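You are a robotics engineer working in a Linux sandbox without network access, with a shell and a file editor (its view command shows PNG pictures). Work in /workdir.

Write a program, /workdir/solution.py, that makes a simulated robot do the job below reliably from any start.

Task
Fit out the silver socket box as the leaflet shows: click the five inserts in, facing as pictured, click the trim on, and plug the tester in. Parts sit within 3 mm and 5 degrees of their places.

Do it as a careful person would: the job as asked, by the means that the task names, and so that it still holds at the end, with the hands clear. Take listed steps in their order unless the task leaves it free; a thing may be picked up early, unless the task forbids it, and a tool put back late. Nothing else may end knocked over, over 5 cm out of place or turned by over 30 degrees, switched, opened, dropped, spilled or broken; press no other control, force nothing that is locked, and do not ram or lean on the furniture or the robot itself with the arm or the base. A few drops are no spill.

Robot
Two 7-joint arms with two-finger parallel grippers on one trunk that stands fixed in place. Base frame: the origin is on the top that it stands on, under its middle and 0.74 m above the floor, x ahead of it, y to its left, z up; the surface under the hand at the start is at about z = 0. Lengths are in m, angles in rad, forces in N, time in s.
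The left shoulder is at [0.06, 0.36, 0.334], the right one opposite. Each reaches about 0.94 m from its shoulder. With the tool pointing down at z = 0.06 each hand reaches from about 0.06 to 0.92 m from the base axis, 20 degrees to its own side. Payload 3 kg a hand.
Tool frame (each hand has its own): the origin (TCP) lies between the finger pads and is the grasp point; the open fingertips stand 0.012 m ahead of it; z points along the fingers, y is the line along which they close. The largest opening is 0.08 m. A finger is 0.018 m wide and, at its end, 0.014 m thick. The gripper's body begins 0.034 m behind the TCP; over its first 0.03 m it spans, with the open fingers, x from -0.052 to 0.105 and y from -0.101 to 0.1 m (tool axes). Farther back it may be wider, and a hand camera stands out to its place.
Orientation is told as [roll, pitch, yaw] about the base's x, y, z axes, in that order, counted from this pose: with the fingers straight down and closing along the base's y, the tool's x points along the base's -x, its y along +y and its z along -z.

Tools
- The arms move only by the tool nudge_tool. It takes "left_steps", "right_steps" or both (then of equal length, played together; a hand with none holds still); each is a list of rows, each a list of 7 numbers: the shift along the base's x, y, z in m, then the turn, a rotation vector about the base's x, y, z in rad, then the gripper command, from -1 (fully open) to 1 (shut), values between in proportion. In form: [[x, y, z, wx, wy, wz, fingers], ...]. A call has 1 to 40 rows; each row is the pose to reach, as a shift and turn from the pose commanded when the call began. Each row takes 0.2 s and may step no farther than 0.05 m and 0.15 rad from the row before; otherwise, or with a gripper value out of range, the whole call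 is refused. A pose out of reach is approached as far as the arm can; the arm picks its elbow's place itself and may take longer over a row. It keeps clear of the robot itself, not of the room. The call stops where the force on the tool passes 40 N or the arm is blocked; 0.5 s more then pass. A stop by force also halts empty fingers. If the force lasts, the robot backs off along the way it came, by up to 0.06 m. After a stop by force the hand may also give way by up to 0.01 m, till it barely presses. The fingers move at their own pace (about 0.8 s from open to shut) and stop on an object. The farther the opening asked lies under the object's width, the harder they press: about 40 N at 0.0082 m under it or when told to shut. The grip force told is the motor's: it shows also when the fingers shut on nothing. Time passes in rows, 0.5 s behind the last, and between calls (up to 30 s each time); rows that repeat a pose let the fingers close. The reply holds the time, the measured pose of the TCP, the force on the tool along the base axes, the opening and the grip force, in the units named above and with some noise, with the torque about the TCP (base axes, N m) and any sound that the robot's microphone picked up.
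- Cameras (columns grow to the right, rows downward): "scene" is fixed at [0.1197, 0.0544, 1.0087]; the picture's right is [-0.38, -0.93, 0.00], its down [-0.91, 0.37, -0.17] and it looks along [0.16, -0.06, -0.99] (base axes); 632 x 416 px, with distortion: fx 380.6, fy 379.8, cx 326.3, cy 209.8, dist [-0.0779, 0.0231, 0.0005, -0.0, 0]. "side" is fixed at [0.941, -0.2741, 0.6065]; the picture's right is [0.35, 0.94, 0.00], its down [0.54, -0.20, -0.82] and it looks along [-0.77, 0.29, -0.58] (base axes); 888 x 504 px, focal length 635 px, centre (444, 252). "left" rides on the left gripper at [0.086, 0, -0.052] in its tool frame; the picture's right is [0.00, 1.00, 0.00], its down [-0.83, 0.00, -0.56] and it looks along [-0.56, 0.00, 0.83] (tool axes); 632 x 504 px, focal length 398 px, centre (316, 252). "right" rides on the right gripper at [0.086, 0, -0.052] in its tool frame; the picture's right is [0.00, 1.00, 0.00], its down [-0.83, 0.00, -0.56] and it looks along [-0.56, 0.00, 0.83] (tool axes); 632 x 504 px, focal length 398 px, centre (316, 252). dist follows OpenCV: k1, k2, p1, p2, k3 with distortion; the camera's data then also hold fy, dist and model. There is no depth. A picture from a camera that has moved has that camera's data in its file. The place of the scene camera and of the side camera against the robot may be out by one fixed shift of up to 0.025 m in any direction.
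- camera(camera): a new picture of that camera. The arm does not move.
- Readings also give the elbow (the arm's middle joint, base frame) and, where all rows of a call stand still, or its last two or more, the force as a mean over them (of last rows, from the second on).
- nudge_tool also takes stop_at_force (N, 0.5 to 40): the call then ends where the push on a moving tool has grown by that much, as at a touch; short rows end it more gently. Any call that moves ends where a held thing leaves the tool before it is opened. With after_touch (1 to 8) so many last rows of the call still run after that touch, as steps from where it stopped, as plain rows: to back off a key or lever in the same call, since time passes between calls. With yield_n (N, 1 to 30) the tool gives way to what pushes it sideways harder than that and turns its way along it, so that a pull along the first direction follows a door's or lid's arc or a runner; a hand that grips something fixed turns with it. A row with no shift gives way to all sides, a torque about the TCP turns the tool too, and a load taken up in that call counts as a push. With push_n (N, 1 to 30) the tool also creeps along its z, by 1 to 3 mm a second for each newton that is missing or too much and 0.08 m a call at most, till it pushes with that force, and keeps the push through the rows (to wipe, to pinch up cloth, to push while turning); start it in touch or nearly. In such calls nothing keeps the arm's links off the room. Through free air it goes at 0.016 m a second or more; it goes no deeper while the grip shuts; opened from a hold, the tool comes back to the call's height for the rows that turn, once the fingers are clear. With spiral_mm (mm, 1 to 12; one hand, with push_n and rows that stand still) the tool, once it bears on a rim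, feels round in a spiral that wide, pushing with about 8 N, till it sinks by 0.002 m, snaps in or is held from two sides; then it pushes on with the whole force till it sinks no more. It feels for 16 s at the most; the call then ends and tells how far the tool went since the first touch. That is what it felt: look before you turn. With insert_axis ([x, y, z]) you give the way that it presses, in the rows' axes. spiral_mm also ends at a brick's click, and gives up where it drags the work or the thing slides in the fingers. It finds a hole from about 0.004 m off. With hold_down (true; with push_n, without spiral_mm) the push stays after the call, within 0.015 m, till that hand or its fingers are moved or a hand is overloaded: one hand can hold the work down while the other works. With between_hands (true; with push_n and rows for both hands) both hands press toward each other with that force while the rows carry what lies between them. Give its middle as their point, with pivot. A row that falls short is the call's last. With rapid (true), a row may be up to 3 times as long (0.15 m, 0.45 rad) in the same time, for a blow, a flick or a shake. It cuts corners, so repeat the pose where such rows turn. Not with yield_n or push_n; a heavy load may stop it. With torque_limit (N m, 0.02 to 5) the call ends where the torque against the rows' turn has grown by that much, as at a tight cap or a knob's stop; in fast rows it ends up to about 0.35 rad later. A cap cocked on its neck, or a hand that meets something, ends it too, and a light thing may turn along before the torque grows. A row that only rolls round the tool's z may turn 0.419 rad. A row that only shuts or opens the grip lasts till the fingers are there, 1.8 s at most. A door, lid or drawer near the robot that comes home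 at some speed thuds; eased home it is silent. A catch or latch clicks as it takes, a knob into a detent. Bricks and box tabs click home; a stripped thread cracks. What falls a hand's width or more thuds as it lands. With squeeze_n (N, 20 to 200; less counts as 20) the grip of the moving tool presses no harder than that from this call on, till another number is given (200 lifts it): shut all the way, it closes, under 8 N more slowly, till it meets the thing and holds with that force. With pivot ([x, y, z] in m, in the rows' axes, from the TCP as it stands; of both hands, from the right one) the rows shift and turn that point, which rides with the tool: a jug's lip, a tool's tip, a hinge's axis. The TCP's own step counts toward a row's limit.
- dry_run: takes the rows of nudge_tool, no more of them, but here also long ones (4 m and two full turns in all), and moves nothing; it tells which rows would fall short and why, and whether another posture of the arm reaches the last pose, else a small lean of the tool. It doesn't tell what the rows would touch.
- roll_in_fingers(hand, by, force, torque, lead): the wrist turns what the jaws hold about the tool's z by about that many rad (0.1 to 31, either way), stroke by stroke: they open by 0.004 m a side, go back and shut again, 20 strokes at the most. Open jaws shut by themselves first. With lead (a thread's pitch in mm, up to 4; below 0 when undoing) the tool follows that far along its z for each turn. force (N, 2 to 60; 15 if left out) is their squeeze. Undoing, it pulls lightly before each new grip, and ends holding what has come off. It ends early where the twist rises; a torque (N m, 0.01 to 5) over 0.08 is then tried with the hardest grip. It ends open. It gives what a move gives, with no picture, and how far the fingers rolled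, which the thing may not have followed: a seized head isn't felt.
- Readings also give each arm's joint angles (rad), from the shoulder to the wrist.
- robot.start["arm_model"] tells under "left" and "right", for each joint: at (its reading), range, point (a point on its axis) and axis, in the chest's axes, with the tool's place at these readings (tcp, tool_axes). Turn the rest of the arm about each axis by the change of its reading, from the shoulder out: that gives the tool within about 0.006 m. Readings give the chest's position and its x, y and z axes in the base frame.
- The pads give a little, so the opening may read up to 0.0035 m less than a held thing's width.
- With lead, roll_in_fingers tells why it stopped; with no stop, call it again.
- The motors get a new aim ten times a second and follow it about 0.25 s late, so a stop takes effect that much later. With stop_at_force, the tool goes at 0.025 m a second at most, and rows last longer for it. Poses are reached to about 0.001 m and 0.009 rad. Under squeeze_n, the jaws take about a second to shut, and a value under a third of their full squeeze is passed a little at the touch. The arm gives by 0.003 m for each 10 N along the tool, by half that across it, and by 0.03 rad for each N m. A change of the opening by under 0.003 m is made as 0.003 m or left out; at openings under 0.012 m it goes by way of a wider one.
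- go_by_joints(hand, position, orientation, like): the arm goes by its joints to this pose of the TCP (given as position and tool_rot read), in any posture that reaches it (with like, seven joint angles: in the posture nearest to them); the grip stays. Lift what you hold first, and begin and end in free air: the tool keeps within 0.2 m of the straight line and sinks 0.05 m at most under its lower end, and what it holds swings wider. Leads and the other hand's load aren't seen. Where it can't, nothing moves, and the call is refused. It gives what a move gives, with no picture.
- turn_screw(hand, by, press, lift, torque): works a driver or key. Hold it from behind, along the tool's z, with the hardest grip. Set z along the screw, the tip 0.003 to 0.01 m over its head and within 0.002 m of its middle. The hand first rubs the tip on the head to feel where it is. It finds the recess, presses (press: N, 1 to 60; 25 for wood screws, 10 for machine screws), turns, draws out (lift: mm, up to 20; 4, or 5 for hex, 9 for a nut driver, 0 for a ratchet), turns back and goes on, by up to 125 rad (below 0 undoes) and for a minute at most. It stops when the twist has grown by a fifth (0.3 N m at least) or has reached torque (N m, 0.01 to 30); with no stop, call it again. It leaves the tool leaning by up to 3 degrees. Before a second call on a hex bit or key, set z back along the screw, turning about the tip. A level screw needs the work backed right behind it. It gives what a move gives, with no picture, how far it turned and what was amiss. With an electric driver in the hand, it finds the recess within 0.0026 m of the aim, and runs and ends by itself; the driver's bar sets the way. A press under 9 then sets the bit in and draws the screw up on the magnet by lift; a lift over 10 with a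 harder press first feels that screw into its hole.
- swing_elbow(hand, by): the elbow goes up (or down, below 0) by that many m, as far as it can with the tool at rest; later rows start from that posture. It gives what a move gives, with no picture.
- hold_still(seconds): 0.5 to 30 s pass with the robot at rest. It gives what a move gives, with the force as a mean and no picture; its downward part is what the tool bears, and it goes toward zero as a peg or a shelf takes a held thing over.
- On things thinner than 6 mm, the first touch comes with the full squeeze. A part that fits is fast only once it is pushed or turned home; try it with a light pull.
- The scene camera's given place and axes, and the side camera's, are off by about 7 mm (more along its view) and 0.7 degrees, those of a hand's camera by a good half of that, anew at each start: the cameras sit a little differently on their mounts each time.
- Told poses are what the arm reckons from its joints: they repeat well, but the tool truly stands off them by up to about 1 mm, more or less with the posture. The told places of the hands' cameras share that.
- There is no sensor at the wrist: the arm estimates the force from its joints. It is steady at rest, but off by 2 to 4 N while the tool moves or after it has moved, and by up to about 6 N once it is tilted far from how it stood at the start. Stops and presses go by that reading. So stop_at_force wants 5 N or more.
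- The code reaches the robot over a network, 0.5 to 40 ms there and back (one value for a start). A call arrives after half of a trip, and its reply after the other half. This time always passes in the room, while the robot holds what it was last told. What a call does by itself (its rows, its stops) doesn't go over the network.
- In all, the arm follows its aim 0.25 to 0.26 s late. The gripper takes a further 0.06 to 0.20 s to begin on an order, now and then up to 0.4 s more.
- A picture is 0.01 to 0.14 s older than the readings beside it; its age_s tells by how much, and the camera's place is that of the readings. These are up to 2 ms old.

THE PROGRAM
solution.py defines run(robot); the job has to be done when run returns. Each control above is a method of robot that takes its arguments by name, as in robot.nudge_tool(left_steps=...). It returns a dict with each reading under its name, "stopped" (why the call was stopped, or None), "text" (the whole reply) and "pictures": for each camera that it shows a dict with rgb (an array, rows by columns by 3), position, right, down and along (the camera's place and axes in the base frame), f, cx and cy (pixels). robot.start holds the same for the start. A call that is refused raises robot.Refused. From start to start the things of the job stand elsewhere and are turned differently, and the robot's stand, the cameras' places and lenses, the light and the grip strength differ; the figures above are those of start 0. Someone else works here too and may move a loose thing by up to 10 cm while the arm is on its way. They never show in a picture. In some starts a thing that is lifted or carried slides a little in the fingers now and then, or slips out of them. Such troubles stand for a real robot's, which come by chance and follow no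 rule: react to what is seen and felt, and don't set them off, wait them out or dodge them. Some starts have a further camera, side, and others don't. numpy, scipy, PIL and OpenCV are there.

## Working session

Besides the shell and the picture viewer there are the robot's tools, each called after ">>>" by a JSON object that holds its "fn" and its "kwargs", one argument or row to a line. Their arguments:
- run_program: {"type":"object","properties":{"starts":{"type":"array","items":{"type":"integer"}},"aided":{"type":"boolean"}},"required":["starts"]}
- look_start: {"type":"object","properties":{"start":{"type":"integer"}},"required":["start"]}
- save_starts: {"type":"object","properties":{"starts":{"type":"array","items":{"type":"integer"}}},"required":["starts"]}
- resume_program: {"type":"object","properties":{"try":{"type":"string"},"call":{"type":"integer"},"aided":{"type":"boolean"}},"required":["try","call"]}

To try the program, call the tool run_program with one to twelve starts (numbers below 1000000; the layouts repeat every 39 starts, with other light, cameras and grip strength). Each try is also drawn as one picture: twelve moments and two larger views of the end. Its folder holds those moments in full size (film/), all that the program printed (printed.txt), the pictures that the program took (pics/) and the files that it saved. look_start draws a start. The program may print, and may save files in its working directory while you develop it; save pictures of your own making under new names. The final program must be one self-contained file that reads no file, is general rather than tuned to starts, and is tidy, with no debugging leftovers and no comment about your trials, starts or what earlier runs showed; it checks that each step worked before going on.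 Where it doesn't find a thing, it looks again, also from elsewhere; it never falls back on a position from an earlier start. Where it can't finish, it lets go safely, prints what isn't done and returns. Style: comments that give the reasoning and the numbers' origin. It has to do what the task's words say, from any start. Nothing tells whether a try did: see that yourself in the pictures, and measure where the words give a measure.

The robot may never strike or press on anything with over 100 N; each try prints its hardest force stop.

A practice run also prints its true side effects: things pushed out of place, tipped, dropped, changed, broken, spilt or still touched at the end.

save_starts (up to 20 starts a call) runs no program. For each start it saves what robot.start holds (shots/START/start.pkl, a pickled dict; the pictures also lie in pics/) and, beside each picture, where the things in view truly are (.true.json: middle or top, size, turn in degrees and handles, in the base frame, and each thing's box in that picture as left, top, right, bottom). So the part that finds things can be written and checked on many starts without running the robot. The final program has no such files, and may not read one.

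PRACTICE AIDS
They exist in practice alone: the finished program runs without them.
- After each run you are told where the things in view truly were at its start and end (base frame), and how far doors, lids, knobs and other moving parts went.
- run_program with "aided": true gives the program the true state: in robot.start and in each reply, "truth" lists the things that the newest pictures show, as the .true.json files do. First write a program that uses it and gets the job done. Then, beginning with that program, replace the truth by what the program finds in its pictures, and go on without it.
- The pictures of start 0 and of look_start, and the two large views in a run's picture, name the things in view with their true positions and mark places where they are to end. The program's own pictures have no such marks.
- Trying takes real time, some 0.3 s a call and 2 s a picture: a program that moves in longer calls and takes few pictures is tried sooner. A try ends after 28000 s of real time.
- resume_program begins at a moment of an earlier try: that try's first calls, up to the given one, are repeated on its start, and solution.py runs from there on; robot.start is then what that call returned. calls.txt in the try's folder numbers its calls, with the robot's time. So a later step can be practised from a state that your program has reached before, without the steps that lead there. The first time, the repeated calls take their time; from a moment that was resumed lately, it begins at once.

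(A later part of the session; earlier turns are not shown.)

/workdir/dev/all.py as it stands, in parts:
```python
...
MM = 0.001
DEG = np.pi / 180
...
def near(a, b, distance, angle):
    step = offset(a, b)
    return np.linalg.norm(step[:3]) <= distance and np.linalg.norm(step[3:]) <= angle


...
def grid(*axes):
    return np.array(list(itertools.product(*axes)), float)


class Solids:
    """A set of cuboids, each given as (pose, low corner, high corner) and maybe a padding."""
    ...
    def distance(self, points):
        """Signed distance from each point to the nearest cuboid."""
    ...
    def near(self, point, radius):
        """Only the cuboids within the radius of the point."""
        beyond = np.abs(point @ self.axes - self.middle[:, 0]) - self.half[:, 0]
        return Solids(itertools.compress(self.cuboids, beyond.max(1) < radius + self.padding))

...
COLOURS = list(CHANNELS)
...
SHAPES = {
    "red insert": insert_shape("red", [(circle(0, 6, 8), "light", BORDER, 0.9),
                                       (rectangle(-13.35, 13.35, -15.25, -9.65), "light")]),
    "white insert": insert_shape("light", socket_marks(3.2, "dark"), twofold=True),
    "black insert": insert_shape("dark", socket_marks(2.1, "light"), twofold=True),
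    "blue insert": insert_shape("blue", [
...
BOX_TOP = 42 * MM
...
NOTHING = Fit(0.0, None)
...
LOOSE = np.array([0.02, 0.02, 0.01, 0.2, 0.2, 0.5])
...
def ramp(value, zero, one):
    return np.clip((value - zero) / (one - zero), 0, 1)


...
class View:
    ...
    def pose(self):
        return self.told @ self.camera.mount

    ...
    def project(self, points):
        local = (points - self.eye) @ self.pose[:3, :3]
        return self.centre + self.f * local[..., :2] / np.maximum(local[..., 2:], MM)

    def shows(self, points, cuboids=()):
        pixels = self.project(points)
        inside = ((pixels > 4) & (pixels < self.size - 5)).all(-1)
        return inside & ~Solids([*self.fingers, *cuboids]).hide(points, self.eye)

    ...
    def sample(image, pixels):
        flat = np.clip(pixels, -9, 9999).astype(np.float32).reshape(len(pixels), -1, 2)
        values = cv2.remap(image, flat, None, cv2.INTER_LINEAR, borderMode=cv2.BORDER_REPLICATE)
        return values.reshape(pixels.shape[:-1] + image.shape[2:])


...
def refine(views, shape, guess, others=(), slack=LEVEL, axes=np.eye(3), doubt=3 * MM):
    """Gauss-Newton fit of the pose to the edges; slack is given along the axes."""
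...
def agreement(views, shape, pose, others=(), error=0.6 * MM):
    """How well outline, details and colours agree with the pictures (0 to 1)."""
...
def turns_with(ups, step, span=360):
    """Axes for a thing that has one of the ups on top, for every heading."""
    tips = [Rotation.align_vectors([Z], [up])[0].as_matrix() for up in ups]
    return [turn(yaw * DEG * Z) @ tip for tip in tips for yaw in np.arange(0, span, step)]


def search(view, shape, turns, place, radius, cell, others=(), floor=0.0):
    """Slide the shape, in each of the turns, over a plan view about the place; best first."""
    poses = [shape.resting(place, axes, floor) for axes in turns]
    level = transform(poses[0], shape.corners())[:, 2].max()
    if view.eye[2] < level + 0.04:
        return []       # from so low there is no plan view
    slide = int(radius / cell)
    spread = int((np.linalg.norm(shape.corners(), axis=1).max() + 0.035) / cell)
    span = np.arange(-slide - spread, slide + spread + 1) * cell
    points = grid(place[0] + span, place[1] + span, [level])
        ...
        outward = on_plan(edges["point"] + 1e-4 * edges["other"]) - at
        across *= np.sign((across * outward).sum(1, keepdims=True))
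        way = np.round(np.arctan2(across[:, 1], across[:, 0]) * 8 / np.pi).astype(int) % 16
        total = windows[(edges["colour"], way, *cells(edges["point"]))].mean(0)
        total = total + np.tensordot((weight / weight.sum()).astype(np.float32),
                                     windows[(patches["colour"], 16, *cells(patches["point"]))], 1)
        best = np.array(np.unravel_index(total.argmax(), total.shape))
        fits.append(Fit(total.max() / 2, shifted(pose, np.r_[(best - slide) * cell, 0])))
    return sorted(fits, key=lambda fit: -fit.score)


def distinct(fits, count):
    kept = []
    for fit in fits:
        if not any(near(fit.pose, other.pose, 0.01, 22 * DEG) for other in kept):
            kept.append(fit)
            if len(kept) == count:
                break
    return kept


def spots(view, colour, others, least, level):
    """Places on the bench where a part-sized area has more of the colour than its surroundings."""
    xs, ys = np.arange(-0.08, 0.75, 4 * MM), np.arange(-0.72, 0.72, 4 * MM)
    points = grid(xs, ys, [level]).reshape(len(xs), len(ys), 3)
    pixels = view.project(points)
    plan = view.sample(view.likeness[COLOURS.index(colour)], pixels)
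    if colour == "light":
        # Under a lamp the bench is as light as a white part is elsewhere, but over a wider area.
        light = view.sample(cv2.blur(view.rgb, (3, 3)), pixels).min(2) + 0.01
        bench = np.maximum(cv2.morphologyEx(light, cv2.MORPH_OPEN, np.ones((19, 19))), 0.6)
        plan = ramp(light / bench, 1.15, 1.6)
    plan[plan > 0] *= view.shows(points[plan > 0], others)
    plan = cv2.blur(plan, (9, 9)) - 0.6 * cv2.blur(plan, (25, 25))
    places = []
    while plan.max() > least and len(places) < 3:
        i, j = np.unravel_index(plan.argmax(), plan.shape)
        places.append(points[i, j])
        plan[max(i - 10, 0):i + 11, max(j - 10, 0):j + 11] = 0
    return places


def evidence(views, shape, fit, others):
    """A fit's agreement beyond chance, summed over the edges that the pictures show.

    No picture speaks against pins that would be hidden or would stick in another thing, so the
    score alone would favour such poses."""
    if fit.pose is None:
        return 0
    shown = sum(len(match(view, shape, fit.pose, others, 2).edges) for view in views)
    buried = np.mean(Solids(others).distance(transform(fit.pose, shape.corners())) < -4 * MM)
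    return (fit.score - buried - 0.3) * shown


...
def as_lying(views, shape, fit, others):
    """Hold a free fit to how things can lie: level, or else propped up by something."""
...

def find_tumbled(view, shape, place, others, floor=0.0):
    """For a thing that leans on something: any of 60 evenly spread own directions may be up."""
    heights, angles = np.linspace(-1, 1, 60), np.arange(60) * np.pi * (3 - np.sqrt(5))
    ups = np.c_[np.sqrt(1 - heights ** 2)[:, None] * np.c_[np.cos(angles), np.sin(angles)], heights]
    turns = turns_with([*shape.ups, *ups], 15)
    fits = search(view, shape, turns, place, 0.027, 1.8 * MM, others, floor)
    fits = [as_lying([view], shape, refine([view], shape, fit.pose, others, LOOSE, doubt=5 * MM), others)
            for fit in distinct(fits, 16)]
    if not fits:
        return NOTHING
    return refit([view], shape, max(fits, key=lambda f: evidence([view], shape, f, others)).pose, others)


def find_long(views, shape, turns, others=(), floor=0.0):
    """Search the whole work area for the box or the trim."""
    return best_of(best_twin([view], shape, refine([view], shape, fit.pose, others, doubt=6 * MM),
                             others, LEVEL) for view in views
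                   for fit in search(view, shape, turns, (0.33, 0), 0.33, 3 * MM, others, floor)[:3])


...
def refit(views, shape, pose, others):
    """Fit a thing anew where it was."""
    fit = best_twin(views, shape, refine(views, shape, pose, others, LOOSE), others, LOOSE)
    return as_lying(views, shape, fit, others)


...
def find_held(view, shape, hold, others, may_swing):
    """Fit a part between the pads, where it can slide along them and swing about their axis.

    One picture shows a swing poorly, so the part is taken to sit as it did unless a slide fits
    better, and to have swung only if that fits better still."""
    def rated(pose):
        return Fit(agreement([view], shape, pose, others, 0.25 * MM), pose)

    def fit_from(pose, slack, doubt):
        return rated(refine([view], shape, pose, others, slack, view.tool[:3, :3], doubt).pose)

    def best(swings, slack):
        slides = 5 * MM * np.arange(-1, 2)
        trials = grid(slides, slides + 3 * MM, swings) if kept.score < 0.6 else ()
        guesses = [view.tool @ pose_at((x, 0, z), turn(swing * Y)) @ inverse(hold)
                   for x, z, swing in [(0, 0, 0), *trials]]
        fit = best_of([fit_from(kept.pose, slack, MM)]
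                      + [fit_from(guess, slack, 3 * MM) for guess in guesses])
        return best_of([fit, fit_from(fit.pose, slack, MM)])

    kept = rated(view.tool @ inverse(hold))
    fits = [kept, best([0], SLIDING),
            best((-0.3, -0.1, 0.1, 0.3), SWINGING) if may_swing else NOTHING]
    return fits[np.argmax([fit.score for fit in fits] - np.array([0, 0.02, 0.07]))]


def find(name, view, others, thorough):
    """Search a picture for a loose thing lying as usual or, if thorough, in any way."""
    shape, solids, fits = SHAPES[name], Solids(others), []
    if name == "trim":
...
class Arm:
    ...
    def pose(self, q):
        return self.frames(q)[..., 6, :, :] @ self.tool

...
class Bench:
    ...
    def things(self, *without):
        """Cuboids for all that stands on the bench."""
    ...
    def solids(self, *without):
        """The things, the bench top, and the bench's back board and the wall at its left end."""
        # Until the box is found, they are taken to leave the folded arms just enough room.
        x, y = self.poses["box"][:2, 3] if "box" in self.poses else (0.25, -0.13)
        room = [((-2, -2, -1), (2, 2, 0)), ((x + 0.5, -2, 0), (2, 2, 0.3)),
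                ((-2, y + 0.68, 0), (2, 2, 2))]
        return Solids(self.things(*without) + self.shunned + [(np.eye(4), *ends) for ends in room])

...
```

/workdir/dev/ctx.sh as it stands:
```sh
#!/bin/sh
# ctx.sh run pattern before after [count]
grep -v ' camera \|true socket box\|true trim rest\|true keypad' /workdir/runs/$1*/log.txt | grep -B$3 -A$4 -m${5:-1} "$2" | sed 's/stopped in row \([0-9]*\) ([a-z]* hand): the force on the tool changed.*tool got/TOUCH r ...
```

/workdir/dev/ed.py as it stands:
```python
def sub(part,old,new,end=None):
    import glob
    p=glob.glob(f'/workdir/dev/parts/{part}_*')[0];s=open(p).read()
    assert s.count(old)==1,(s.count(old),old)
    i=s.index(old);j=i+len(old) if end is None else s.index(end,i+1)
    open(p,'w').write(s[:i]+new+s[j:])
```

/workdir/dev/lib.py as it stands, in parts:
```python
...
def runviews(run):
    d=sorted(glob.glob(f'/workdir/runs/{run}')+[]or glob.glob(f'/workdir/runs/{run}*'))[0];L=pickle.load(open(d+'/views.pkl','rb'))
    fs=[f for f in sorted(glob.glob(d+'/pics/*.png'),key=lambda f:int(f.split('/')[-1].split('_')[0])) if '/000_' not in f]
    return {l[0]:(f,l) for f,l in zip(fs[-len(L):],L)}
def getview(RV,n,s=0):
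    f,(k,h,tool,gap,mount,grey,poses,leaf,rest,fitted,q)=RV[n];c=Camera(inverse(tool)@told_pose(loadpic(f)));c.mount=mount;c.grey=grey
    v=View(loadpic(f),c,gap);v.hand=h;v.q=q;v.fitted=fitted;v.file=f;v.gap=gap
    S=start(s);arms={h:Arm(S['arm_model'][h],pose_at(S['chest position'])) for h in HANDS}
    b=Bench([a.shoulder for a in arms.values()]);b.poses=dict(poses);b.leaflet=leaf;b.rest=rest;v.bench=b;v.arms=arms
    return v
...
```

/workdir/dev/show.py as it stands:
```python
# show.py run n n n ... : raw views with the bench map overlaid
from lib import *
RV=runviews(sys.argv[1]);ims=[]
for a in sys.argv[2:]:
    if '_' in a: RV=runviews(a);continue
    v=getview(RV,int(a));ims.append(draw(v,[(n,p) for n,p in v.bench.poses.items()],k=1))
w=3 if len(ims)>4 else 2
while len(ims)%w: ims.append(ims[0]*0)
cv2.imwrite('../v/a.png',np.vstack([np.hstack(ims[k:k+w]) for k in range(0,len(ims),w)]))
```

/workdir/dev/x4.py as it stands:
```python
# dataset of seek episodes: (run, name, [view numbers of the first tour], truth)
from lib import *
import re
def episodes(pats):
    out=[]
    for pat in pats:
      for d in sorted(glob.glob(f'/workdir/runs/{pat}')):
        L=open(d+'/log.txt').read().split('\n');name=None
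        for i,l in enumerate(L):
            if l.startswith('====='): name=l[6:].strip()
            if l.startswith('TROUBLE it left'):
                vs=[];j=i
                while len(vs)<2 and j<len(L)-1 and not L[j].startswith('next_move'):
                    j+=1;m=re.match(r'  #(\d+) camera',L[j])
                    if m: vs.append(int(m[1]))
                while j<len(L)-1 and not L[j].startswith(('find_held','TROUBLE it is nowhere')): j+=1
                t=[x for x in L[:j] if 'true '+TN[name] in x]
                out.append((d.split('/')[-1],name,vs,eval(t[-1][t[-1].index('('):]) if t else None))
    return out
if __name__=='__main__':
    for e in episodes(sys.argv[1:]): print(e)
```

View /workdir/v/a.png

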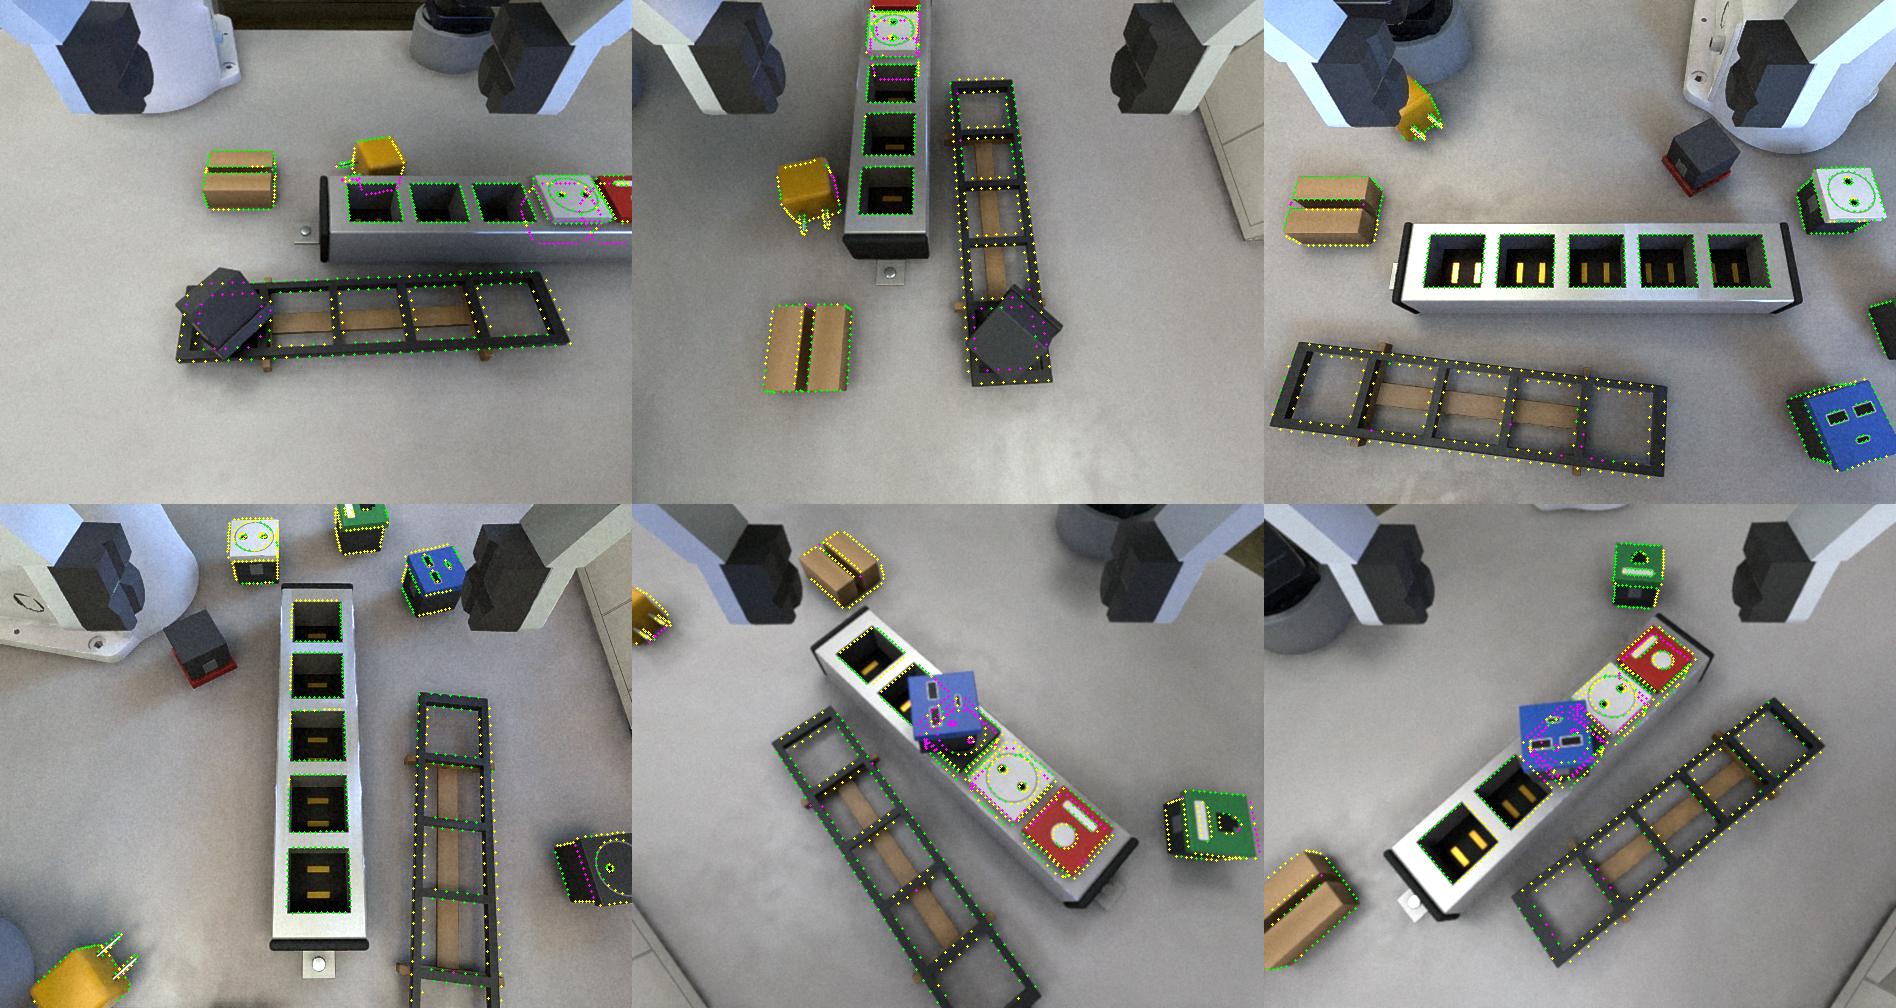

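```bash
cd /workdir/dev; cp -r parts parts_v3; cat > e.py <<'E'
from ed import sub
sub('c','def spots(view, colour, others, least, level):','''def spots(views, colours, others, least, level):
    """Places at that level where all views that show them have a part-sized blot of the colours."""
    xs, ys = np.arange(-0.06, 0.75, 4 * MM), np.arange(-0.72, 0.72, 4 * MM)
    points = grid(xs, ys, [level]).reshape(len(xs), len(ys), 3)

    def plan_of(view, colour):
        if colour != "light":
            return view.sample(view.likeness[COLOURS.index(colour)], view.project(points))
        # Under a lamp the bench is as light as a white part is elsewhere, but over a wider area.
        light = view.sample(cv2.blur(view.rgb, (3, 3)), view.project(points)).min(2) + 0.01
        bench = np.maximum(cv2.morphologyEx(light, cv2.MORPH_OPEN, np.ones((19, 19))), 0.6)
        return ramp(light / bench, 1.15, 1.6)

    plans = [np.where(view.shows(points.reshape(-1, 3), others).reshape(len(xs), -1),
                      np.max([plan_of(view, colour) for colour in colours], axis=0), np.nan)
             for view in views]
    plan = np.nan_to_num(np.fmin.reduce(plans))
    plan = cv2.blur(plan, (9, 9)) - 0.6 * cv2.blur(plan, (25, 25))
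    places = []
    while plan.max() > least and len(places) < 3:
        i, j = np.unravel_index(plan.argmax(), plan.shape)
        places.append(points[i, j])
        plan[max(i - 10, 0):i + 11, max(j - 10, 0):j + 11] = 0
    return places


''','def evidence')
sub('c','def find_tumbled(view, shape, place, others, floor=0.0):','''def find_tumbled(views, shape, place, others, floor=0.0):
    """For a thing that leans on something: any of 60 evenly spread own directions may be up."""
    heights, angles = np.linspace(-1, 1, 60), np.arange(60) * np.pi * (3 - np.sqrt(5))
    ups = np.c_[np.sqrt(1 - heights ** 2)[:, None] * np.c_[np.cos(angles), np.sin(angles)], heights]
    turns, fits = turns_with([*shape.ups, *ups], 15), []
    for view in views:
        for fit in distinct(search(view, shape, turns, place, 0.027, 1.8 * MM, others, floor), 16):
            fit = refine([view], shape, fit.pose, others, LOOSE, doubt=5 * MM)
            fits.append(refine(views, shape, fit.pose, others, LOOSE, doubt=5 * MM))
    fits = [as_lying(views, shape, fit, others) for fit in distinct(fits, 16)]
    if not fits:
        return NOTHING
    return refit(views, shape, max(fits, key=lambda f: evidence(views, shape, f, others)).pose, others)


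''','def find_long')
sub('c','''    for fit in fits:
        if not any(near(fit.pose, other.pose, 0.01''','''    for fit in sorted(fits, key=lambda fit: -fit.score):
        if not any(near(fit.pose, other.pose, 0.01''')
sub('c','''    return sorted(fits, key=lambda fit: -fit.score)


def distinct(fits, count):
''','''    return fits


def distinct(fits, count):
    """The best so many fits that differ from each other."""
''')
sub('c','over a plan view about the place; best first."""','over a plan view about the place."""')
sub('c','''for fit in search(view, shape, turns, (0.33, 0), 0.33, 3 * MM, others, floor)[:3])''','''for fit in sorted(search(view, shape, turns, (0.33, 0), 0.33, 3 * MM, others, floor),
                                     key=lambda fit: -fit.score)[:3])''')
E
python e.py; cat > x5.py <<'E'
from x4 import *
import time
np.set_printoptions(precision=1,suppress=True,linewidth=200)
FIX={('037_start22',50):(.17,.262,.019,-136,180),('037_start23',49):(.127,-.039,.019,6,180),('037_start40',48):(.15,.115,.019,-56,180),('037_start44',59):(.1467,.2685,.019,-150,180)}
E=[e for e in episodes(['03[5-7]*']) if len(e[2])==2]
k,m=int(sys.argv[1]),int(sys.argv[2])
for run,name,vs,t in E[k::m]:
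    t=FIX.get((run,vs[0]),t);RV=runviews(run);V=[getview(RV,n) for n in vs];others=V[0].bench.things(name);shape=SHAPES[name];solids=Solids(others)
    print(run,name,vs,t)
    for floor in (0,BOX_TOP):
        for place in spots(V,{shape.colour,'dark'},others,.3,floor+.025):
            if floor and solids.distance(place)>.045: continue
            t0=time.time();seeing=[v for v in V if v.shows(place[None],others)[0]]
            f=find_tumbled(seeing,shape,place,others,floor)
            if f.pose is None: print('   ',place*1000,None);continue
            print('   ',place*1000,len(seeing),'%.2f'%f.score,np.round([agreement([v],shape,f.pose,others)*100 for v in seeing]),'ev %.0f'%evidence(seeing,shape,f,others),'err',(f.pose[:3,3]-t[:3])*1000,'tilt %.0f'%(np.arccos(f.pose[2,2].clip(-1,1))/DEG),'%.0fs'%(time.time()-t0),flush=True)
E
(OMP_NUM_THREADS=1 python x5.py 0 2 > o1.txt 2>&1 & OMP_NUM_THREADS=1 python x5.py 1 2 > o2.txt 2>&1; wait); cat o1.txt o2.txt
```

```text
036_start0 white insert [75, 77] (0.22, -0.123, 0.022, 80.0, 86)
    [ 256. -356.   25.] 2 0.25 [11. 35.] ev -4 err [  62.5 -215.9   -5.5] tilt 91 3s
    [ 232. -292.   25.] 2 0.14 [ 2. 20.] ev -15 err [  32.4 -171.7   16.7] tilt 70 3s
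    [ 252. -116.   25.] 2 0.33 [32. 32.] ev 4 err [13.6 12.5 13.2] tilt 124 3s
    [ 240. -304.   67.] 1 0.52 [52.] ev 9 err [  51.9 -174.2   34. ] tilt 80 2s
    [ 216. -256.   67.] 1 0.34 [34.] ev 3 err [  29.1 -150.2   43.8] tilt 74 1s
037_start22 red insert [50, 52] (0.17, 0.262, 0.019, -136, 180)
    [172. 264.  25.] 2 0.72 [65. 78.] ev 63 err [ 0.5 -1.   0.1] tilt 180 3s
    [36. 56. 25.] 1 0.29 [29.] ev -1 err [-131.4 -212.5   15.9] tilt 131 1s
    [356.  24.  25.] 2 0.29 [26. 30.] ev -1 err [ 185.5 -219.5   22.3] tilt 61 3s
    [296.  36.  67.] 2 0.31 [28. 33.] ev 2 err [ 128.1 -205.8   48.1] tilt 90 3s
037_start22 white insert [251, 253] (0.254, 0.132, 0.105, -77.0, 26)
    [-48.  60.  25.] 1 0.67 [67.] ev 4 err [-314.6  -71.6  -75.2] tilt 115 1s
    [164. 204.  25.] 2 0.79 [81. 76.] ev 60 err [-89.3  70.4 -86. ] tilt 180 3s
    [348.  48.  25.] 2 0.39 [23. 47.] ev 9 err [ 117.7 -101.3  -74.1] tilt 152 3s
    [ 4. 60. 67.] 1 0.38 [38.] ev 0 err [-227.6  -72.5  -29.6] tilt 122 1s
    [48. 44. 67.] 1 0.21 [21.] ev -2 err [-226.2  -69.1  -28.8] tilt 122 1s
    [168. 188.  67.] 2 0.44 [34. 52.] ev 18 err [-89.4  71.6 -78.1] tilt 103 3s
037_start22 black insert [359, 361] (0.437, -0.114, 0.022, -118.0, 86)
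    [252.  60.  25.] 1 0.20 [20.] ev -1 err [-189.7  170.     4.1] tilt 166 1s
    [ 424. -108.   25.] 2 0.77 [74. 77.] ev 65 err [ 0.6 -0.7 -0.4] tilt 86 3s
    [348.  28.  25.] 2 0.41 [53. 28.] ev 16 err [-77.4 137.7   8.5] tilt 171 3s
    [256.  44.  67.] 1 0.43 [43.] ev 7 err [-186.5  167.4   45.7] tilt 172 1s
037_start23 red insert [49, 51] (0.127, -0.039, 0.019, 6, 180)
    [124. -40.  25.] 2 0.64 [70. 55.] ev 50 err [ 0.4 -1.   0. ] tilt 180 3s
    [376. -88.  25.] 1 0.35 [35.] ev 3 err [217.7 -33.9  25.6] tilt 148 1s
    [200. 124.  25.] 2 0.07 [7. 7.] ev -16 err [ 91.3 156.1   2.6] tilt 86 3s
    [240. 116.  67.] 2 0.30 [37. 22.] ev -0 err [123.6 158.5  48.8] tilt 166 3s
037_start23 black insert [272, 274] (0.311, -0.065, 0.025, 106.0, 161)
    [300. -60.  25.] 2 0.58 [57. 58.] ev 38 err [-0.9  1.3 -0.3] tilt 161 3s
    [336. 140.  25.] 1 0.47 [47.] ev 11 err [ 17.4 170.3  34.2] tilt 132 1s
    [200. 124.  25.] 1 0.34 [34.] ev 2 err [-82.9 174.7  -3.4] tilt 86 1s
    [304. -56.  67.] 2 0.39 [37. 40.] ev 15 err [-9.3  3.2 36.2] tilt 176 3s
    [316. 112.  67.] 1 0.22 [52.] ev -5 err [ 14.4 162.1  41.9] tilt 144 1s
    [244.  24.  67.] 2 0.26 [ 5. 53.] ev -6 err [-52.9  96.1  54.2] tilt 173 3s
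037_start23 green insert [524, 526] (0.341, -0.013, 0.024, -144.0, 81)
    [324. -24.  25.] 2 0.82 [74. 85.] ev 92 err [-0.2 -1.5 -0. ] tilt 81 3s
    [416. -28.  25.] 2 0.33 [46. 20.] ev 5 err [ 43.8 -15.1  11.7] tilt 103 3s
    [428. -76.  25.] 2 0.26 [27. 22.] ev -4 err [ 72.7 -60.   -5. ] tilt 180 3s
    [240.  12.  67.] 2 0.51 [70. 24.] ev 10 err [-96.8  28.5  31.2] tilt 168 3s
037_start24 black insert [131, 133] (0.391, -0.239, 0.036, -135.0, 137)
    [ 384. -252.   25.] 2 0.41 [68. 17.] ev 15 err [-7.4 -3.7 -8. ] tilt 152 3s
    [ 348. -144.   25.] 2 0.40 [58. 20.] ev 15 err [-33.1  90.5   5.9] tilt 120 3s
    [-28. -60.  25.] 1 0.64 [64.] ev 16 err [-437.8  173.7   -4.9] tilt 100 1s
    [  36. -252.   67.] 1 0.38 [68.] ev 2 err [-357.2   -2.3   32.1] tilt 26 1s
    [ 60. -12.  67.] 1 0.60 [60.] ev 5 err [-339.4  226.4   38.9] tilt 92 1s
037_start26 white insert [135, 137] (0.121, 0.098, 0.022, 70.0, 86)
    [128. 104.  25.] 2 0.71 [59. 73.] ev 75 err [ 0.1  0.3 -0.3] tilt 86 3s
    [-60. 212.  25.] 2 0.13 [15. 10.] ev -18 err [-190.2  125.6    1.7] tilt 148 3s
    [-60.  56.  25.] 1 0.21 [21.] ev -6 err [-177.5  -40.6   12.9] tilt 132 1s
    [288. -36.  67.] 2 0.34 [ 7. 64.] ev 7 err [ 154.7 -112.9   54.4] tilt 115 3s
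037_start40 white insert [152, 154] (0.399, 0.099, 0.03, 78.0, 32)
    [64. 12. 25.] 1 0.73 [73.] ev 5 err [-351.2  -98.5   -3.2] tilt 33 1s
    [272. -92.  25.] 1 0.37 [37.] ev 2 err [-137.3 -219.2   -0.8] tilt 66 1s
    [156.   8.  25.] 1 0.23 [23.] ev -4 err [-261.6 -120.9   -8.4] tilt 86 1s
    [568.  76.  67.] 1 0.39 [39.] ev -5 err [190.9 -31.2  53.2] tilt 113 1s
    [124.  12.  67.] 1 0.53 [53.] ev 4 err [-296.   -90.1   39. ] tilt 31 1s
037_start40 green insert [295, 297] (0.174, 0.232, 0.022, -119.0, 86)
    [-60. 132.  25.] 1 -0.26 [4.] ev -11 err [-251.7 -102.1   14.7] tilt 117 1s
    [44. 48. 25.] 1 0.14 [14.] ev -4 err [-131.1 -189.1    9.1] tilt 62 1s
    [184. 232.  25.] 2 0.60 [57. 63.] ev 37 err [-0.4 -1.2 -0.4] tilt 86 3s
    [84. 56. 67.] 1 0.30 [30.] ev -0 err [ -96.9 -181.6   54.3] tilt 69 1s
    [300.  84.  67.] 2 0.48 [57. 37.] ev 6 err [ 125.  -149.8   36.1] tilt 165 3s
037_start47 white insert [101, 103] (0.048, 0.103, 0.019, -47.0, 0)
    [520. 112.  25.] 1 0.25 [25.] ev -3 err [495.8   3.3  17.3] tilt 132 1s
    [ 136. -184.   25.] 1 0.07 [7.] ev -13 err [  75.5 -261.3    7.8] tilt 158 1s
    [ 360. -116.   25.] 2 0.24 [11. 40.] ev -14 err [ 335.9 -245.6    5. ] tilt 108 3s
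037_start47 green insert [279, 281] (0.176, -0.014, 0.019, -101.0, 180)
    [176. -12.  25.] 2 0.76 [72. 78.] ev 67 err [ 0.3 -0.1  0. ] tilt 180 3s
    [396. 180.  25.] 1 0.48 [48.] ev 10 err [203.4 163.3  21.8] tilt 61 1s
    [48. 48. 25.] 1 0.15 [15.] ev -12 err [-128.1   34.5   10.7] tilt 112 1s
    [300. -28.  67.] 2 0.64 [50. 74.] ev 5 err [122.4 -13.5  30.6] tilt 180 3s
037_start50 blue insert [192, 194] (0.372, -0.064, 0.028, -75.0, 143)
    [352. -52.  25.] 2 0.66 [71. 60.] ev 54 err [-0.7  0.5 -0.5] tilt 143 3s
    [352.  64.  25.] 2 0.33 [36. 30.] ev 2 err [-32.7 153.7  -5.9] tilt 86 3s
    [432. -52.  25.] 2 0.29 [15. 45.] ev -1 err [50.3 12.2  1.2] tilt 153 3s
    [360. -56.  67.] 2 0.35 [52. 18.] ev 7 err [-15.8  13.3  35.3] tilt 109 3s
    [300. -24.  67.] 2 0.39 [19. 57.] ev 11 err [-62.4  37.8  36.6] tilt 166 3s
    [356.  84.  67.] 2 0.25 [44. 13.] ev -6 err [-24.1 140.6  43.3] tilt 116 3s
036_start6 white insert [73, 75] (0.235, 0.228, 0.022, 81.0, 86)
    [236. 224.  25.] 2 0.83 [93. 71.] ev 79 err [ 1.6 -0.3 -0.4] tilt 86 4s
    [408. 308.  25.] 1 0.44 [44.] ev 7 err [186.   96.9   2.8] tilt 35 1s
    [128.  12.  25.] 1 0.58 [58.] ev 8 err [-126.1 -228.3    8.3] tilt 92 1s
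    [140.  28.  67.] 1 0.68 [68.] ev 11 err [-109.5 -208.9   34.3] tilt 95 1s
037_start22 red insert [166, 168] (0.507, 0.421, 0.022, 70.0, 86)
    [504. 420.  25.] 2 0.91 [87. 91.] ev 107 err [-0.4 -0.2 -0.4] tilt 86 4s
    [416. 172.  25.] 2 0.57 [54. 58.] ev 17 err [-101.6 -249.5   13.2] tilt 58 3s
    [676. 416.  25.] 1 -0.01 [29.] ev -15 err [185.    2.3  19.2] tilt 123 1s
    [660. 436.  67.] 1 -0.13 [17.] ev -9 err [178.5  12.9  48.7] tilt 49 1s
037_start22 white insert [296, 298] (0.465, 0.458, 0.022, -119.0, 86)
    [464. 456.  25.] 2 0.87 [84. 87.] ev 106 err [ 0.5 -0.3 -0.4] tilt 86 4s
    [316. 288.  25.] 2 0.42 [35. 49.] ev 10 err [-155.1 -186.4    4.4] tilt 105 3s
    [524. 200.  25.] 1 0.00 [0.] ev -8 err [  32.7 -281.2   -0.4] tilt 86 1s
    [664. 432.  67.] 1 0.52 [52.] ev 15 err [198.6 -29.6  56.5] tilt 72 1s
    [328. 300.  67.] 2 0.41 [26. 61.] ev 12 err [-149.2 -162.6   31.1] tilt 70 3s
037_start22 green insert [492, 495] (0.371, 0.267, 0.022, -50.0, 86)
    [368. 268.  25.] 2 0.77 [86. 70.] ev 56 err [ 1.2 -0.  -0.4] tilt 86 3s
    [348.  28.  25.] 1 0.22 [22.] ev -3 err [ -32.6 -223.8   -0.4] tilt 86 1s
    [352.  76.  25.] 2 0.30 [30. 27.] ev -0 err [ -15.7 -211.7   21.9] tilt 140 3s
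    [304. 124.  67.] 2 0.40 [54. 26.] ev 12 err [ -61.1 -132.3   38.5] tilt 180 3s
    [308.  36.  67.] 1 0.32 [32.] ev 2 err [ -57.5 -230.7   56.8] tilt 137 1s
    [364. 244.  67.] 2 0.77 [86. 70.] ev 56 err [ 1.2 -0.  -0.4] tilt 86 3s
037_start23 white insert [173, 175] (0.175, 0.182, 0.019, 76.0, 180)
    [176. 184.  25.] 2 0.79 [81. 76.] ev 72 err [-0.3 -1.3  0. ] tilt 180 3s
    [336. -48.  25.] 1 0.45 [45.] ev 7 err [ 172.2 -204.8   15.9] tilt 124 1s
    [ 36. 260.  25.] 1 0.27 [27.] ev -1 err [-139.4   54.4    6.2] tilt 53 1s
    [256. -64.  67.] 1 0.69 [69.] ev 17 err [  68.5 -241.    46.6] tilt 120 1s
    [172. 164.  67.] 2 0.28 [57.  3.] ev -3 err [ 3.8 -5.2 22.5] tilt 180 3s
037_start23 blue insert [415, 417] (0.342, 0.002, 0.027, -77.0, 148)
    [136. 172.  25.] 1 0.39 [69.] ev 2 err [-216.9  204.4   -8.6] tilt 118 1s
    [428. -76.  25.] 1 0.39 [39.] ev 6 err [ 52.  -75.2  26. ] tilt 149 1s
    [336.  -4.  25.] 2 0.70 [69. 69.] ev 58 err [-0.9 -1.   1.4] tilt 148 3s
    [252.  24.  67.] 2 0.60 [77. 38.] ev 15 err [-85.2  20.3  25.6] tilt 180 3s
037_start24 red insert [48, 50] (0.386, -0.148, 0.037, 148.0, 44)
    [ 52. -40.  25.] 2 0.33 [28. 35.] ev -2 err [-329.5  120.7    6.4] tilt 58 3s
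    [ 396. -152.   25.] 2 0.85 [89. 80.] ev 112 err [ 0.1  1.1 -0.7] tilt 43 3s
    [248. -12.  25.] 2 0.21 [12. 25.] ev -8 err [-137.6  148.1  -13.1] tilt 137 3s
    [ 92. -52.  67.] 2 0.32 [12. 46.] ev 1 err [-308.4  103.5   26.8] tilt 47 3s
    [256. -44.  67.] 2 0.19 [ 4. 30.] ev -13 err [-133.6   96.    26.1] tilt 128 3s
    [104.  -8.  67.] 1 0.41 [41.] ev 3 err [-282.4  129.4   33. ] tilt 40 1s
037_start26 red insert [47, 49] (0.206, -0.052, 0.019, 8.0, 180)
    [200. -52.  25.] 2 0.77 [71. 80.] ev 71 err [0.3 0.5 0. ] tilt 180 3s
    [ 352. -144.   25.] 1 0.48 [48.] ev 9 err [ 154.1 -114.1    4.9] tilt 124 1s
    [ 432. -100.   25.] 1 0.35 [35.] ev 3 err [207.5 -22.9  12.9] tilt 149 1s
    [ 348. -132.   67.] 1 0.45 [45.] ev 11 err [148.5 -93.9  28.5] tilt 180 1s
    [304. 172.  67.] 2 0.31 [26. 35.] ev 1 err [ 96.1 222.4  51. ] tilt 89 3s
037_start40 red insert [48, 50] (0.15, 0.115, 0.019, -56, 180)
    [152. 116.  25.] 2 0.72 [80. 62.] ev 60 err [0.9 0.5 0. ] tilt 180 3s
    [56. 20. 25.] 1 0.16 [16.] ev -8 err [-111.2  -87.    14.8] tilt 45 1s
    [420. 212.  25.] 2 0.36 [25. 48.] ev 8 err [259.3  76.   14.4] tilt 180 3s
    [68.  8. 67.] 1 0.40 [40.] ev 2 err [-71.8 -96.6  58.9] tilt 126 1s
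037_start40 blue insert [243, 245] (0.305, 0.065, 0.069, -129.0, 0)
    [60. 12. 25.] 2 0.25 [31. 18.] ev -12 err [-252.5  -54.3  -38.1] tilt 121 3s
    [348.   4.  25.] 2 0.28 [26. 29.] ev -8 err [ 36.7 -53.9 -41.2] tilt 89 3s
    [424. 212.  25.] 1 0.48 [48.] ev 14 err [103.4 116.3 -23.9] tilt 138 1s
    [64. 16. 67.] 2 0.27 [60.  8.] ev -1 err [-213.4  -41.4    5.4] tilt 73 3s
    [108.  32.  67.] 1 0.53 [53.] ev 5 err [-209.9  -39.7    5. ] tilt 73 1s
    [312.  80.  67.] 2 0.75 [71. 77.] ev 77 err [ 0.2 -1.4  0.9] tilt 0 3s
037_start44 red insert [59, 61] (0.1467, 0.2685, 0.019, -150, 180)
    [148. 264.  25.] 2 0.77 [77. 74.] ev 68 err [0.1 0.2 0. ] tilt 180 3s
    [372. 196.  25.] 2 0.28 [ 9. 47.] ev -3 err [204.4 -94.6  20.1] tilt 154 3s
    [348. -28.  25.] 1 0.39 [39.] ev 3 err [ 187.2 -311.1    9.6] tilt 69 1s
    [416.  72.  67.] 1 0.54 [54.] ev 11 err [ 283.2 -193.2   31.5] tilt 74 1s
    [48. 32. 67.] 1 0.73 [73.] ev 5 err [-107.7 -240.5   55.9] tilt 51 1s
037_start47 black insert [157, 159] (0.49, -0.202, 0.022, 37.0, 86)
    [ 484. -196.   25.] 2 0.75 [73. 75.] ev 65 err [ 1.1  0.4 -0.4] tilt 86 3s
    [88. 24. 25.] 1 0.00 [0.] ev -8 err [-405.6  214.7   11.6] tilt 52 1s
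    [252.  12.  25.] 2 0.08 [7. 9.] ev -20 err [-230.5  222.6   -0.4] tilt 86 3s
    [296. -32.  67.] 2 0.27 [ 5. 47.] ev -4 err [-209.3  172.3   54.5] tilt 127 3s
037_start50 white insert [92, 94] (0.362, 0.153, 0.027, -168.0, 37)
    [204. 176.  25.] 1 0.11 [11.] ev -9 err [-139.9   50.     7.9] tilt 130 1s
    [356. -64.  25.] 1 0.24 [24.] ev -5 err [  19.1 -189.3    8.9] tilt 91 1s
    [352. 156.  25.] 2 0.80 [80. 79.] ev 103 err [-0.5 -0.4 -0.6] tilt 37 3s
    [292. -24.  67.] 1 0.65 [65.] ev 32 err [ -70.2 -141.6   48.9] tilt 88 1s
037_start50 green insert [267, 269] (0.111, 0.006, 0.019, -76.0, 180)
    [112.   8.  25.] 2 0.72 [63. 79.] ev 61 err [-1.8 -0.7  0. ] tilt 180 3s
    [352.  64.  25.] 2 0.27 [29. 25.] ev -3 err [242.8  76.6  10.4] tilt 139 3s
    [432. -56.  25.] 1 0.43 [43.] ev 6 err [301.8 -63.3   5.9] tilt 168 1s
    [300. -20.  67.] 2 0.37 [57. 16.] ev 1 err [193.4 -22.8  41.3] tilt 164 3s
    [352. 108.  67.] 2 0.25 [46.  2.] ev -6 err [242.5 122.4  44.9] tilt 156 3s
```

```bash
cd /workdir/dev; python show.py 036_start0 75 77 037_start40 152 154 037_start47 101 103; ./ctx.sh 036_start0 'TROUBLE it left' 3 190 | grep -v '^refit\|go_by\|find_seated\|nudge' | head -50
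```

```text
 true white socket insert (0.183, -0.081, 0.019, -116.0, 0)
 true white socket insert (0.22, -0.123, 0.022, 80.0, 86)
TROUBLE it left the fingers
find white insert False 0.08 [ 287.4 -372.6 19. -0. -0. -100.8] 
find white insert False 0.11 [442.2 30.1 19. 0. -0. -93.1] 
find white insert True 0.72 [ 286.7 -93.4 90.9 146.9 -85.3 -146.6] (14.0s)
find white insert True 0.64 [ 236.1 -130.7 12.4 -113.6 6.8 77.4] (10.7s)
confirm white insert 2 0.09 [282.4 -90.6 72.7 104.8 -7.2 -92.1] (2.7s)
confirm white insert 2 0.69 [ 220.2 -122.6 21.4 -85.5 0. 80.2] (2.8s)
next_move white insert right take [ 201.4 -119.3 24.9 180. -45. -9.8] goal [300.2 27.1 31. 0. 0. 89.9] slack 0.018000000000000002 open 0.061 
find white insert False 0.00 None 
TROUBLE things do not lie as they did
next_move white insert left take [ 240.4 -128. 25.3 163.6 0. 175.1] goal [150. -60. 22.4 -90. 0. -90. ] slack 0 open 0.057 (9.3s)
find white insert False 0.15 [413.3 -34.6 19. -0. 0. 117.1] 
find_held white insert 0.19 d[ 5.6 0.6 2.6 0. 0. -0. ] 
TROUBLE it cannot be made out between the fingers
find white insert False 0.12 [ 433.6 -157.4 19. 0. 0. -2.1] 
find white insert False 0.12 [ 396.3 -207. 19. -0. 0. 87.7] 
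find white insert True 0.74 [ 230.7 -121.9 17.1 106.7 8.4 -97.3] (10.4s)
find white insert True 0.74 [ 221.3 -121.7 20.1 85.9 -75.9 -94.5] (8.9s)
confirm white insert 2 0.65 [ 220. -122.6 21.7 85.8 -0. -99.7] (2.4s)
next_move white insert left take [ 202.8 -119.7 36.7 -180. 25. 170.3] goal [150. -60. 19. 0. 0. -90.] slack 0 open 0.061 (1.5s)
find white insert False 0.15 [ 409.5 32.5 19. -0. -0. -170.8] 
find_held white insert 0.87 d[ 0.5 0.7 -0.4 0. -0. -0. ] 
 true white socket insert (0.22, -0.123, 0.022, 81.0, 86)
 true white socket insert (0.15, -0.061, 0.086, 90.0, 1)
find_held white insert 0.93 d[-1.1 -0.5 1.1 -0. 0. -0. ] 
 true white socket insert (0.151, -0.06, 0.05, 90.0, 1)
 true white socket insert (0.15, -0.06, 0.02, 90.0, 1)
 true white socket insert (0.15, -0.06, 0.019, 90.0, 0)
next_move white insert left take [150. -60. 39. 180. 0. 90.] goal [300.2 27.1 31. 0. 0. -90.1] slack 0.018000000000000002 open 0.061 
find_held white insert 0.92 d[-0. 0.6 0.5 -0. -0. 0. ] 
 true white socket insert (0.3, 0.027, 0.087, 90.0, 0)
find_held white insert 0.93 d[ 0. -0.4 0.1 -0. -0. 0. ] 
box_in [0. 0.1 0.2 0.1 0. 0. ] 
 true white socket insert (0.3, 0.027, 0.063, 90.0, 0)
find_held white insert 0.90 d[-0. 0. 0. -0. -0. 0.] 
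box_in [ 0.1 -0. 0.3 0. 0. 0.1] 
 true white socket insert (0.3, 0.027, 0.058, 90.0, 0)
 true white socket insert (0.3, 0.027, 0.055, 90.0, 0)
 true white socket insert (0.3, 0.027, 0.034, 90.0, 0)
 true white socket insert (0.3, 0.027, 0.032, 91.0, 0)
box_in [ 0.1 -0. 0.2 0. 0. -0. ] 
 true white socket insert (0.3, 0.027, 0.032, 90.0, 0)
 true white socket insert (0.3, 0.027, 0.031, 90.0, 0)
box_in [-0.1 -0.3 -0.1 -0. 0. -0. ] 
===== black insert
next_move black insert left take [ 294.7 -330.2 38.9 179.9 15. 103.1] goal [300.1 -24.9 31. 0. 0. 89.9] slack 0.018000000000000002 open 0.061 
find_held black insert 0.82 d[-0.2 0.9 0.1 0. -0. -0. ] 
 true black socket insert (0.299, -0.024, 0.087, 90.0, 0)
```

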